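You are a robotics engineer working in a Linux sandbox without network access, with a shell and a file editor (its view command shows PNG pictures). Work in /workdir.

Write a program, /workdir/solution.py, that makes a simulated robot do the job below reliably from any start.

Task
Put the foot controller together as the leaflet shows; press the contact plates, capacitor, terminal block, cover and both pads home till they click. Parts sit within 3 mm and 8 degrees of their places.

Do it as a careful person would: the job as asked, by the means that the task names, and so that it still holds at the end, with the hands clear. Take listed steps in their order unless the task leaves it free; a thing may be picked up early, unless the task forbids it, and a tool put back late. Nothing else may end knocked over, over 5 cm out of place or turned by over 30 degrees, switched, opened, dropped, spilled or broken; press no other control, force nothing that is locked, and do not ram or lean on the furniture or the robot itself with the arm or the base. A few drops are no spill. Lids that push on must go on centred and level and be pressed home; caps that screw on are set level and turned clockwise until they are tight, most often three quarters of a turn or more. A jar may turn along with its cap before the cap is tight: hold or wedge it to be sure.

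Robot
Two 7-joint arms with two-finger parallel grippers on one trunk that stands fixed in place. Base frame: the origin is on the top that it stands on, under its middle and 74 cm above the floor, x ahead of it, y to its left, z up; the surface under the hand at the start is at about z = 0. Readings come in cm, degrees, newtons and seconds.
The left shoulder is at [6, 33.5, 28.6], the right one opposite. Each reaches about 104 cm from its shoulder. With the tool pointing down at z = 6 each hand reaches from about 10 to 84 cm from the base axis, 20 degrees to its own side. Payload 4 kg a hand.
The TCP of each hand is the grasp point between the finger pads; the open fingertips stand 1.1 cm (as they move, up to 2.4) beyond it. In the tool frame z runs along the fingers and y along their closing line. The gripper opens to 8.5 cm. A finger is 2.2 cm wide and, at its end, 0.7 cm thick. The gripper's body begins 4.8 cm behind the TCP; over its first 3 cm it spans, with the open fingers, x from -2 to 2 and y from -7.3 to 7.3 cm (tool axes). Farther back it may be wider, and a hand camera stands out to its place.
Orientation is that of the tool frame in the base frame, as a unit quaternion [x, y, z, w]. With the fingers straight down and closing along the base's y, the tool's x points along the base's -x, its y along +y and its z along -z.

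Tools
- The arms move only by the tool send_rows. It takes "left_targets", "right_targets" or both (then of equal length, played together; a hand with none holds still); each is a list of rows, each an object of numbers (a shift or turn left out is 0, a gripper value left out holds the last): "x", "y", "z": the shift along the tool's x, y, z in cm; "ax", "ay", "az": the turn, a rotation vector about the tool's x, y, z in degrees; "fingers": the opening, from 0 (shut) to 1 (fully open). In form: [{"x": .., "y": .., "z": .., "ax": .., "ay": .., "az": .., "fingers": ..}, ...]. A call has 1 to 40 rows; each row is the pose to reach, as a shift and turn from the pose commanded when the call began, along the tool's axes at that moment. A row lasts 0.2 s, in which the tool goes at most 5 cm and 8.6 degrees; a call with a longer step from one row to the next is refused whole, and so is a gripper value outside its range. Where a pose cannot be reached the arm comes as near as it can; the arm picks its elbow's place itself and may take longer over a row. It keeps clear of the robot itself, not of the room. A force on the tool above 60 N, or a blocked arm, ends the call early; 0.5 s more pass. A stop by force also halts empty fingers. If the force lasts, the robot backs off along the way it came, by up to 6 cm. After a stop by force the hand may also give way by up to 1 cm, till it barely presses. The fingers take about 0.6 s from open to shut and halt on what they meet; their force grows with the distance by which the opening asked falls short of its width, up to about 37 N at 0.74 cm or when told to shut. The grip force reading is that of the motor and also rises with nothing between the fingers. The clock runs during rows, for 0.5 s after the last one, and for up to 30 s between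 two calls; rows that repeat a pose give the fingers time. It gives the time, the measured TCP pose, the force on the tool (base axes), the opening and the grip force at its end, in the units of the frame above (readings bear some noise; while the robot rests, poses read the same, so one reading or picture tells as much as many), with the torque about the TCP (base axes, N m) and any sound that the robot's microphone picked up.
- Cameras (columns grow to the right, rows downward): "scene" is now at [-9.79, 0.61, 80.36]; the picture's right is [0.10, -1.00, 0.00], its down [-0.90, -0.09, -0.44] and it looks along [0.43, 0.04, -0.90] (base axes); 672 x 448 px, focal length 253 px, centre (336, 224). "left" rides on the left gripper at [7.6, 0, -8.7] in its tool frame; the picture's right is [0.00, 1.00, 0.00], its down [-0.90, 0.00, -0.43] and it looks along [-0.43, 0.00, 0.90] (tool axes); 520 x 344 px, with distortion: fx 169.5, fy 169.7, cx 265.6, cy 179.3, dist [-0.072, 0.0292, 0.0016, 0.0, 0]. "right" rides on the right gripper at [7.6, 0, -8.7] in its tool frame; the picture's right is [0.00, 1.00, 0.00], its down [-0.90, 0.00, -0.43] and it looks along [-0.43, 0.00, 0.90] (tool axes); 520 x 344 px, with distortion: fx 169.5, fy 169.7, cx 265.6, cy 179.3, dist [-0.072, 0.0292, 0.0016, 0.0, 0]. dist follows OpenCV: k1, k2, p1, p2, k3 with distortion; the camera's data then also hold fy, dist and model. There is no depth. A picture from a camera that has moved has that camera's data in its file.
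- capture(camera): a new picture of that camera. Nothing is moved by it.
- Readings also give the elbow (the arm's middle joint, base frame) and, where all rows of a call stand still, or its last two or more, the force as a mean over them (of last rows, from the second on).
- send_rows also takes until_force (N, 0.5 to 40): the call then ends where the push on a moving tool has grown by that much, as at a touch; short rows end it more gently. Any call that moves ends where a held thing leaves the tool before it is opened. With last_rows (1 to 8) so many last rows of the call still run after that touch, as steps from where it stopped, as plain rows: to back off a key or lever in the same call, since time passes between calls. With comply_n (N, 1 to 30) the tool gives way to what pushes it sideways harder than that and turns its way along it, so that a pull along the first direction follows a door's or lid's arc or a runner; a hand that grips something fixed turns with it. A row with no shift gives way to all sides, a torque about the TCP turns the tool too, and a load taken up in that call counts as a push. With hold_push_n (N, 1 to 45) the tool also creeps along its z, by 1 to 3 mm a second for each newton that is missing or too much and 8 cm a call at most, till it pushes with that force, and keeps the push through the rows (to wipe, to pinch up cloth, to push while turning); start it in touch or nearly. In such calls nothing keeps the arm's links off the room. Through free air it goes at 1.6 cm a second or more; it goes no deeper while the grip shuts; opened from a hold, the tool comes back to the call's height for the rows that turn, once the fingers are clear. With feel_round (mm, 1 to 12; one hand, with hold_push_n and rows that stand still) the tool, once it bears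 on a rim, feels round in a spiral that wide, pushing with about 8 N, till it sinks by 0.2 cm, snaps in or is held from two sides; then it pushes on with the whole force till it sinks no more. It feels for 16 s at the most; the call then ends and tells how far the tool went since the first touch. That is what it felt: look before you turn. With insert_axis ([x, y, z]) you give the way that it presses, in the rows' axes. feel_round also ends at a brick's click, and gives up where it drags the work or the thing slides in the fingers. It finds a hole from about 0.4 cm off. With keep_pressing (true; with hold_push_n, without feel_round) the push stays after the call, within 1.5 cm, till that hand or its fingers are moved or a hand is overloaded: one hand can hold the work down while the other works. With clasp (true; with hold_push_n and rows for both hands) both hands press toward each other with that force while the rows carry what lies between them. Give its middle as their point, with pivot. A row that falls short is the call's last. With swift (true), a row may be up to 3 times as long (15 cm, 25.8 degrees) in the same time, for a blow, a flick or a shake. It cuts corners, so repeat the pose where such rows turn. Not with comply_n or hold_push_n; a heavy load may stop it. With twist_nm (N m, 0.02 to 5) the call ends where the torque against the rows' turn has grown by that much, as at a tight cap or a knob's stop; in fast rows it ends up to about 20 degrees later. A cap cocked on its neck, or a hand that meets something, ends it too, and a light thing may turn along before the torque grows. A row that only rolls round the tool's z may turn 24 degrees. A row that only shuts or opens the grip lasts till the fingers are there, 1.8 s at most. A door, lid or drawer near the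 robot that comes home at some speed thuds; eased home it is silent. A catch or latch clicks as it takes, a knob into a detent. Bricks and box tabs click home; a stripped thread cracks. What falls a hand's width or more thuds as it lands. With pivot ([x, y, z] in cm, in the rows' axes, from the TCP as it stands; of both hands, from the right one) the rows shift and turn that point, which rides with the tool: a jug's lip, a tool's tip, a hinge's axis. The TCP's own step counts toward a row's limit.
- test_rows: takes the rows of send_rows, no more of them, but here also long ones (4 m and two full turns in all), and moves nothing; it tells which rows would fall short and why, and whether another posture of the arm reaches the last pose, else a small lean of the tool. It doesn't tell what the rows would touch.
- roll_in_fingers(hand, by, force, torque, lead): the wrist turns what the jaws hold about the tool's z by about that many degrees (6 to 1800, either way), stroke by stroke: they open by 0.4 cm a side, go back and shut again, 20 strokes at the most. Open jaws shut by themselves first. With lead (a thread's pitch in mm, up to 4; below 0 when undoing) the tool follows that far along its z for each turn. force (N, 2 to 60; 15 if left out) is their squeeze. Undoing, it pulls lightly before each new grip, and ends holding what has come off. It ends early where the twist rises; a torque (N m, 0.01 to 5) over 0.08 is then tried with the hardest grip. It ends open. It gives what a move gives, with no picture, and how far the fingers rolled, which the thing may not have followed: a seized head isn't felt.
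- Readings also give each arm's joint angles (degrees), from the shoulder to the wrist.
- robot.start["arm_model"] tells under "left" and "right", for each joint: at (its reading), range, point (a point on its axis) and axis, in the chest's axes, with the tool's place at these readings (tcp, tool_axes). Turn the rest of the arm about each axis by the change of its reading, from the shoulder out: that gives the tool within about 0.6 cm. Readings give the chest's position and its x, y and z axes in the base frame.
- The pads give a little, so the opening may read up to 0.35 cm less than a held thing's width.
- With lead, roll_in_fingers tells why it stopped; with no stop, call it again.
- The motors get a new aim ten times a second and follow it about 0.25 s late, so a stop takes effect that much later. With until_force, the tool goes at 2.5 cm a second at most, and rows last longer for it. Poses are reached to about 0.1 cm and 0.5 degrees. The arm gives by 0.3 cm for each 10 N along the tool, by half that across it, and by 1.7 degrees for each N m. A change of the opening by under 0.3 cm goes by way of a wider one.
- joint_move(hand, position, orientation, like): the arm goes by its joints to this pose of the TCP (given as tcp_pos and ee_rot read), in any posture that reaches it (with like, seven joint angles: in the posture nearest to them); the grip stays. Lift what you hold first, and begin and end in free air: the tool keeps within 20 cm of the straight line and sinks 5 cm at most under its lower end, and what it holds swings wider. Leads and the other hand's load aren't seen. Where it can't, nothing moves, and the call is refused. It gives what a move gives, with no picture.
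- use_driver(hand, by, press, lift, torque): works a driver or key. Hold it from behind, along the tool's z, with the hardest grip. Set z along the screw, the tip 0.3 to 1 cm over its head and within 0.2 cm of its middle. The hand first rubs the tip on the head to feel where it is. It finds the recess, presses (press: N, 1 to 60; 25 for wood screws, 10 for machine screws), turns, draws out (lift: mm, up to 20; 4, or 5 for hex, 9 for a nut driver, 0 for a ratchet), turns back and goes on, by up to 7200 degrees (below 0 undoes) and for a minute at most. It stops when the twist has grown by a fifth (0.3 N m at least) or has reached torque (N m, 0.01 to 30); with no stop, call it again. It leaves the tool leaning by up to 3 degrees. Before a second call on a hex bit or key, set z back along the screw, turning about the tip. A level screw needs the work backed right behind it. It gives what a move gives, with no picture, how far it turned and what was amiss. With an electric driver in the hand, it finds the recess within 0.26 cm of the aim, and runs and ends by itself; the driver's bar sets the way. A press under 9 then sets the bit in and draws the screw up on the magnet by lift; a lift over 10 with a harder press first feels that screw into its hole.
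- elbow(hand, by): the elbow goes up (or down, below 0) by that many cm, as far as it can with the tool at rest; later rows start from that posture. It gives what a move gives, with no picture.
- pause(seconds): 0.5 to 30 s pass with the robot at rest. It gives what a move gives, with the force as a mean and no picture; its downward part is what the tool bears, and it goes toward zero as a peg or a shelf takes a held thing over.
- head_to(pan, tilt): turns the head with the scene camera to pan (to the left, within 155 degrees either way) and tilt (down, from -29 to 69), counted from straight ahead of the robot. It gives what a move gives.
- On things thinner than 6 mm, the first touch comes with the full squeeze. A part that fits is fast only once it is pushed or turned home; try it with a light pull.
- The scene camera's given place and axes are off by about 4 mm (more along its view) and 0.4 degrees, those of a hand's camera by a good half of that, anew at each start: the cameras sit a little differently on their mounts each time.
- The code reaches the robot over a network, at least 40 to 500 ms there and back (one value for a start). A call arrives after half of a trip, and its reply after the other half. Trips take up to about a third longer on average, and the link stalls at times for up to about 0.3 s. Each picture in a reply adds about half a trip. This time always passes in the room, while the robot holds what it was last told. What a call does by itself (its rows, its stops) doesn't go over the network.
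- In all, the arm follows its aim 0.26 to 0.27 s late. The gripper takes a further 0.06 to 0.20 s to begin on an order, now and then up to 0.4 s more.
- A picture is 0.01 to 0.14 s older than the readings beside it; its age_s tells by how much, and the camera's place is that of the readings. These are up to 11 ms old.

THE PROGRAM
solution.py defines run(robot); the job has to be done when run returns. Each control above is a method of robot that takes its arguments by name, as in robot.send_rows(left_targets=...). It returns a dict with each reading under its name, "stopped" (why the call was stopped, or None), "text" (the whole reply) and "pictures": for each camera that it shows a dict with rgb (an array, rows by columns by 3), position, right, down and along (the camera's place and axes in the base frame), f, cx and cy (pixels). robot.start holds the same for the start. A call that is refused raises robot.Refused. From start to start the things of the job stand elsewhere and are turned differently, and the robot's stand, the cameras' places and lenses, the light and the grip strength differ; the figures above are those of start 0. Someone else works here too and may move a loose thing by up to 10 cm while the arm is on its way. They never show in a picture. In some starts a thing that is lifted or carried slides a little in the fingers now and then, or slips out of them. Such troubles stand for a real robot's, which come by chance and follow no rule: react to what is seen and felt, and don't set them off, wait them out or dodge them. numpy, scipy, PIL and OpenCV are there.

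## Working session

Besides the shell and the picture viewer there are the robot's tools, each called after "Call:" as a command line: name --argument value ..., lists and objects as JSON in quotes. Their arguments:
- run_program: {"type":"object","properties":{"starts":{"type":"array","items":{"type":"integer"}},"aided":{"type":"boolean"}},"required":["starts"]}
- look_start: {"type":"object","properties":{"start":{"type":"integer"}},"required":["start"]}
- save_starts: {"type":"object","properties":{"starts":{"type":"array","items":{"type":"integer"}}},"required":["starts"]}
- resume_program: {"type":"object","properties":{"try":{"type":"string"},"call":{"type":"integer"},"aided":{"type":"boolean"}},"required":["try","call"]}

Start 0 reads:
clock: 0.0
left_tcp_pos: [43.56, 49.74, 26.88]
left_ee_rot: [0.0, 1.0, 0.0, 0.0]
left_force: [0.1, 1.4, 0.0]
left_moment: [-0.01, 0.0, 0.03]
left_opening: 8.55
left_grip_force: 0.0
left_joint angles: [4.2, 18.0, 38.1, 95.6, -11.7, 70.4, -143.5]
left_elbow: [19.25, 32.95, 68.33]
right_tcp_pos: [37.53, 3.13, 31.76]
right_ee_rot: [0.0, 1.0, 0.0, 0.0]
right_force: [0.2, 0.0, -0.5]
right_moment: [0.01, -0.01, -0.03]
right_opening: 8.54
right_grip_force: 0.0
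right_joint angles: [49.1, 23.5, 0.5, 74.6, -0.2, 81.8, 131.4]
right_elbow: [17.26, -20.47, 67.19]
chest position: [0.0, 0.01, 28.57]
chest axes: [[1.0, 0.0, 0.0], [0.0, 1.0, 0.0], [0.0, 0.0, 1.0]]
head pan, tilt: [5.6, 64.1]
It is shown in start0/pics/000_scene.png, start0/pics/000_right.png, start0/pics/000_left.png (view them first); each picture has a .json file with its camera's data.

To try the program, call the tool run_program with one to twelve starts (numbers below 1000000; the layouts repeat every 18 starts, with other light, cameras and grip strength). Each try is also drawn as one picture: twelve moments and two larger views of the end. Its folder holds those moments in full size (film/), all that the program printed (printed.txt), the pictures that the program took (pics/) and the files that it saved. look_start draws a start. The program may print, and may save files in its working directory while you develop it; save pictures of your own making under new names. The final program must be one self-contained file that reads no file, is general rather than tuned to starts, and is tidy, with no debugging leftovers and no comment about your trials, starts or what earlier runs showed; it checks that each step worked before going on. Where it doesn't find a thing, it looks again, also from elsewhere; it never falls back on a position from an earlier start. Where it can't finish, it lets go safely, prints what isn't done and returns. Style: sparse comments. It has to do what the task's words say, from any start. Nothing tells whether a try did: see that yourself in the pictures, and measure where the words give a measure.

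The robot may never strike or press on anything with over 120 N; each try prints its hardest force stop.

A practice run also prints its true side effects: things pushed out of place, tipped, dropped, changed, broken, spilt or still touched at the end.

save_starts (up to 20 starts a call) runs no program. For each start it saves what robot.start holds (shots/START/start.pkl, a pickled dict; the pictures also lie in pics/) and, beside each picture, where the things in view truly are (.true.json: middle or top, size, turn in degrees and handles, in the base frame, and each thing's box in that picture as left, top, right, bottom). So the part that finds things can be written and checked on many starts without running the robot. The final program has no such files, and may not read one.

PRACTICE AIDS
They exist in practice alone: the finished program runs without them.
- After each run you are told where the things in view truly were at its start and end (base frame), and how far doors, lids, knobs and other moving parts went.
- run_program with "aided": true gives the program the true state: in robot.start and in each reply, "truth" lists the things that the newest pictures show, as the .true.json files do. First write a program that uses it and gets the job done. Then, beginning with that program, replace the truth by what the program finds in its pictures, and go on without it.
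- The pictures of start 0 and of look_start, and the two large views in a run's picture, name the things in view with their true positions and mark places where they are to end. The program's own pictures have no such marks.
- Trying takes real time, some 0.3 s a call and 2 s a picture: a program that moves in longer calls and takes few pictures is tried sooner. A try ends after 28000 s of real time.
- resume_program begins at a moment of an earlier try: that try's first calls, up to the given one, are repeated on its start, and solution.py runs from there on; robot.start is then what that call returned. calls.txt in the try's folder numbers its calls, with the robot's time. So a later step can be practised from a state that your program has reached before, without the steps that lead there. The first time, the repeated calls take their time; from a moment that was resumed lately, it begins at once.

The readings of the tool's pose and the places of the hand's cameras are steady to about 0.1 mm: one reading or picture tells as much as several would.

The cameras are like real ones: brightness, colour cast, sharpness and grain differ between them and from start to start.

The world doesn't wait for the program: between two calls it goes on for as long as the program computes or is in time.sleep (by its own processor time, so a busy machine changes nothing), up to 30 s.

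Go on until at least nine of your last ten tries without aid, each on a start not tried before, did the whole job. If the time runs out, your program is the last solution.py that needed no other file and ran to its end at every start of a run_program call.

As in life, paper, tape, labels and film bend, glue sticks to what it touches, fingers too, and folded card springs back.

```bash
cd /workdir; ls -laR . | head -50; cat start0/pics/*.json; nproc; free -g; python3 -V; pip list 2>/dev/null
```

```text
.:
total 16
drwxr-xr-x  4 agent agent 4096 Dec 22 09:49 .
drwxr-xr-x 22 root  root  4096 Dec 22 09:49 ..
drwxr-xr-x  2 agent agent 4096 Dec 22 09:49 pics
drwxr-xr-x  3 agent agent 4096 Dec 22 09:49 start0

./pics:
total 8
drwxr-xr-x 2 agent agent 4096 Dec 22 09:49 .
drwxr-xr-x 4 agent agent 4096 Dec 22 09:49 ..

./start0:
total 12
drwxr-xr-x 3 agent agent 4096 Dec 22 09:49 .
drwxr-xr-x 4 agent agent 4096 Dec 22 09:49 ..
drwxr-xr-x 2 agent agent 4096 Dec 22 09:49 pics

./start0/pics:
total 920
drwxr-xr-x 2 agent agent   4096 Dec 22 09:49 .
drwxr-xr-x 3 agent agent   4096 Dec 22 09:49 ..
-rw-r--r-- 1 agent agent    265 Jan  1  1970 000_left.json
-rw-r--r-- 1 agent agent 241407 Jan  1  1970 000_left.png
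-rw-r--r-- 1 agent agent    265 Jan  1  1970 000_right.json
-rw-r--r-- 1 agent agent 275738 Jan  1  1970 000_right.png
-rw-r--r-- 1 agent agent    194 Jan  1  1970 000_scene.json
-rw-r--r-- 1 agent agent 399005 Jan  1  1970 000_scene.png
{"position": [35.95, 49.72, 35.62], "right": [0.001, 1.0, 0.0013], "down": [0.9034, -0.0014, 0.4289], "along": [0.4289, 0.0008, -0.9034], "f": 169.5, "cx": 265.6, "cy": 179.3, "fy": 169.7, "dist": [-0.072, 0.0292, 0.0016, 0.0, 0], "model": "radial", "age_s": 0.098}{"position": [29.92, 2.98, 40.43], "right": [0.0011, 1.0, 0.0019], "down": [0.9033, -0.0018, 0.4289], "along": [0.4289, 0.0013, -0.9033], "f": 169.5, "cx": 265.6, "cy": 179.3, "fy": 169.7, "dist": [-0.072, 0.0292, 0.0016, 0.0, 0], "model": "radial", "age_s": 0.086}{"position": [-9.79, 0.61, 80.36], "right": [0.0982, -0.9952, 0.0], "down": [-0.8954, -0.0883, -0.4364], "along": [0.4343, 0.0428, -0.8997], "f": 253.0, "cx": 336.0, "cy": 224.0, "age_s": 0.099}2
               total        used        free      shared  buff/cache   available
Mem:               3           0           3           0           0           3
Swap:              0           0           0
Python 3.13.15
```

View /workdir/start0/pics/000_scene.png

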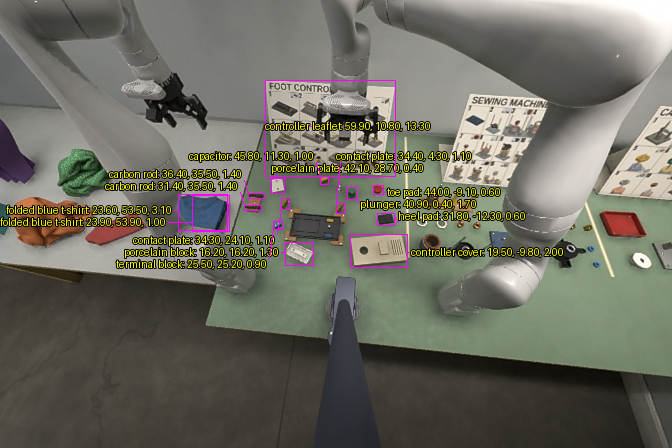

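View /workdir/start0/pics/000_right.png

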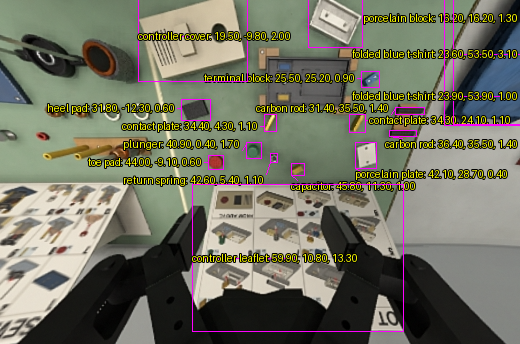

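View /workdir/start0/pics/000_left.png

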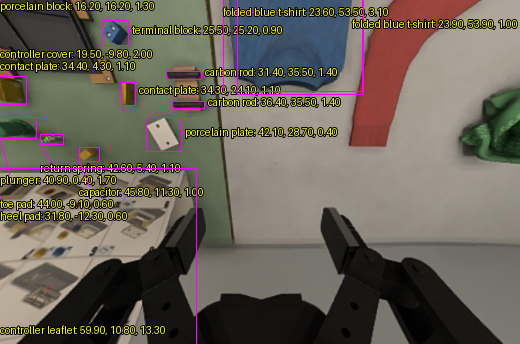

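Call:
save_starts --starts '[0,1,2,3,4,5,6,7,8,9,10,11,12,13,14,15,16,17]'

```text
shots/0: start.pkl, pics/000_scene.true.json, pics/000_right.true.json, pics/000_left.true.json
shots/1: start.pkl, pics/000_scene.true.json, pics/000_right.true.json, pics/000_left.true.json
shots/2: start.pkl, pics/000_scene.true.json, pics/000_right.true.json, pics/000_left.true.json
shots/3: start.pkl, pics/000_scene.true.json, pics/000_right.true.json, pics/000_left.true.json
shots/4: start.pkl, pics/000_scene.true.json, pics/000_right.true.json, pics/000_left.true.json
shots/5: start.pkl, pics/000_scene.true.json, pics/000_right.true.json, pics/000_left.true.json
shots/6: start.pkl, pics/000_scene.true.json, pics/000_right.true.json, pics/000_left.true.json
shots/7: start.pkl, pics/000_scene.true.json, pics/000_right.true.json, pics/000_left.true.json
shots/8: start.pkl, pics/000_scene.true.json, pics/000_right.true.json, pics/000_left.true.json
shots/9: start.pkl, pics/000_scene.true.json, pics/000_right.true.json, pics/000_left.true.json
shots/10: start.pkl, pics/000_scene.true.json, pics/000_right.true.json, pics/000_left.true.json
shots/11: start.pkl, pics/000_scene.true.json, pics/000_right.true.json, pics/000_left.true.json
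shots/12: start.pkl, pics/000_scene.true.json, pics/000_right.true.json, pics/000_left.true.json
shots/13: start.pkl, pics/000_scene.true.json, pics/000_right.true.json, pics/000_left.true.json
shots/14: start.pkl, pics/000_scene.true.json, pics/000_right.true.json, pics/000_left.true.json
shots/15: start.pkl, pics/000_scene.true.json, pics/000_right.true.json, pics/000_left.true.json
shots/16: start.pkl, pics/000_scene.true.json, pics/000_right.true.json, pics/000_left.true.json
shots/17: start.pkl, pics/000_scene.true.json, pics/000_right.true.json, pics/000_left.true.json
```

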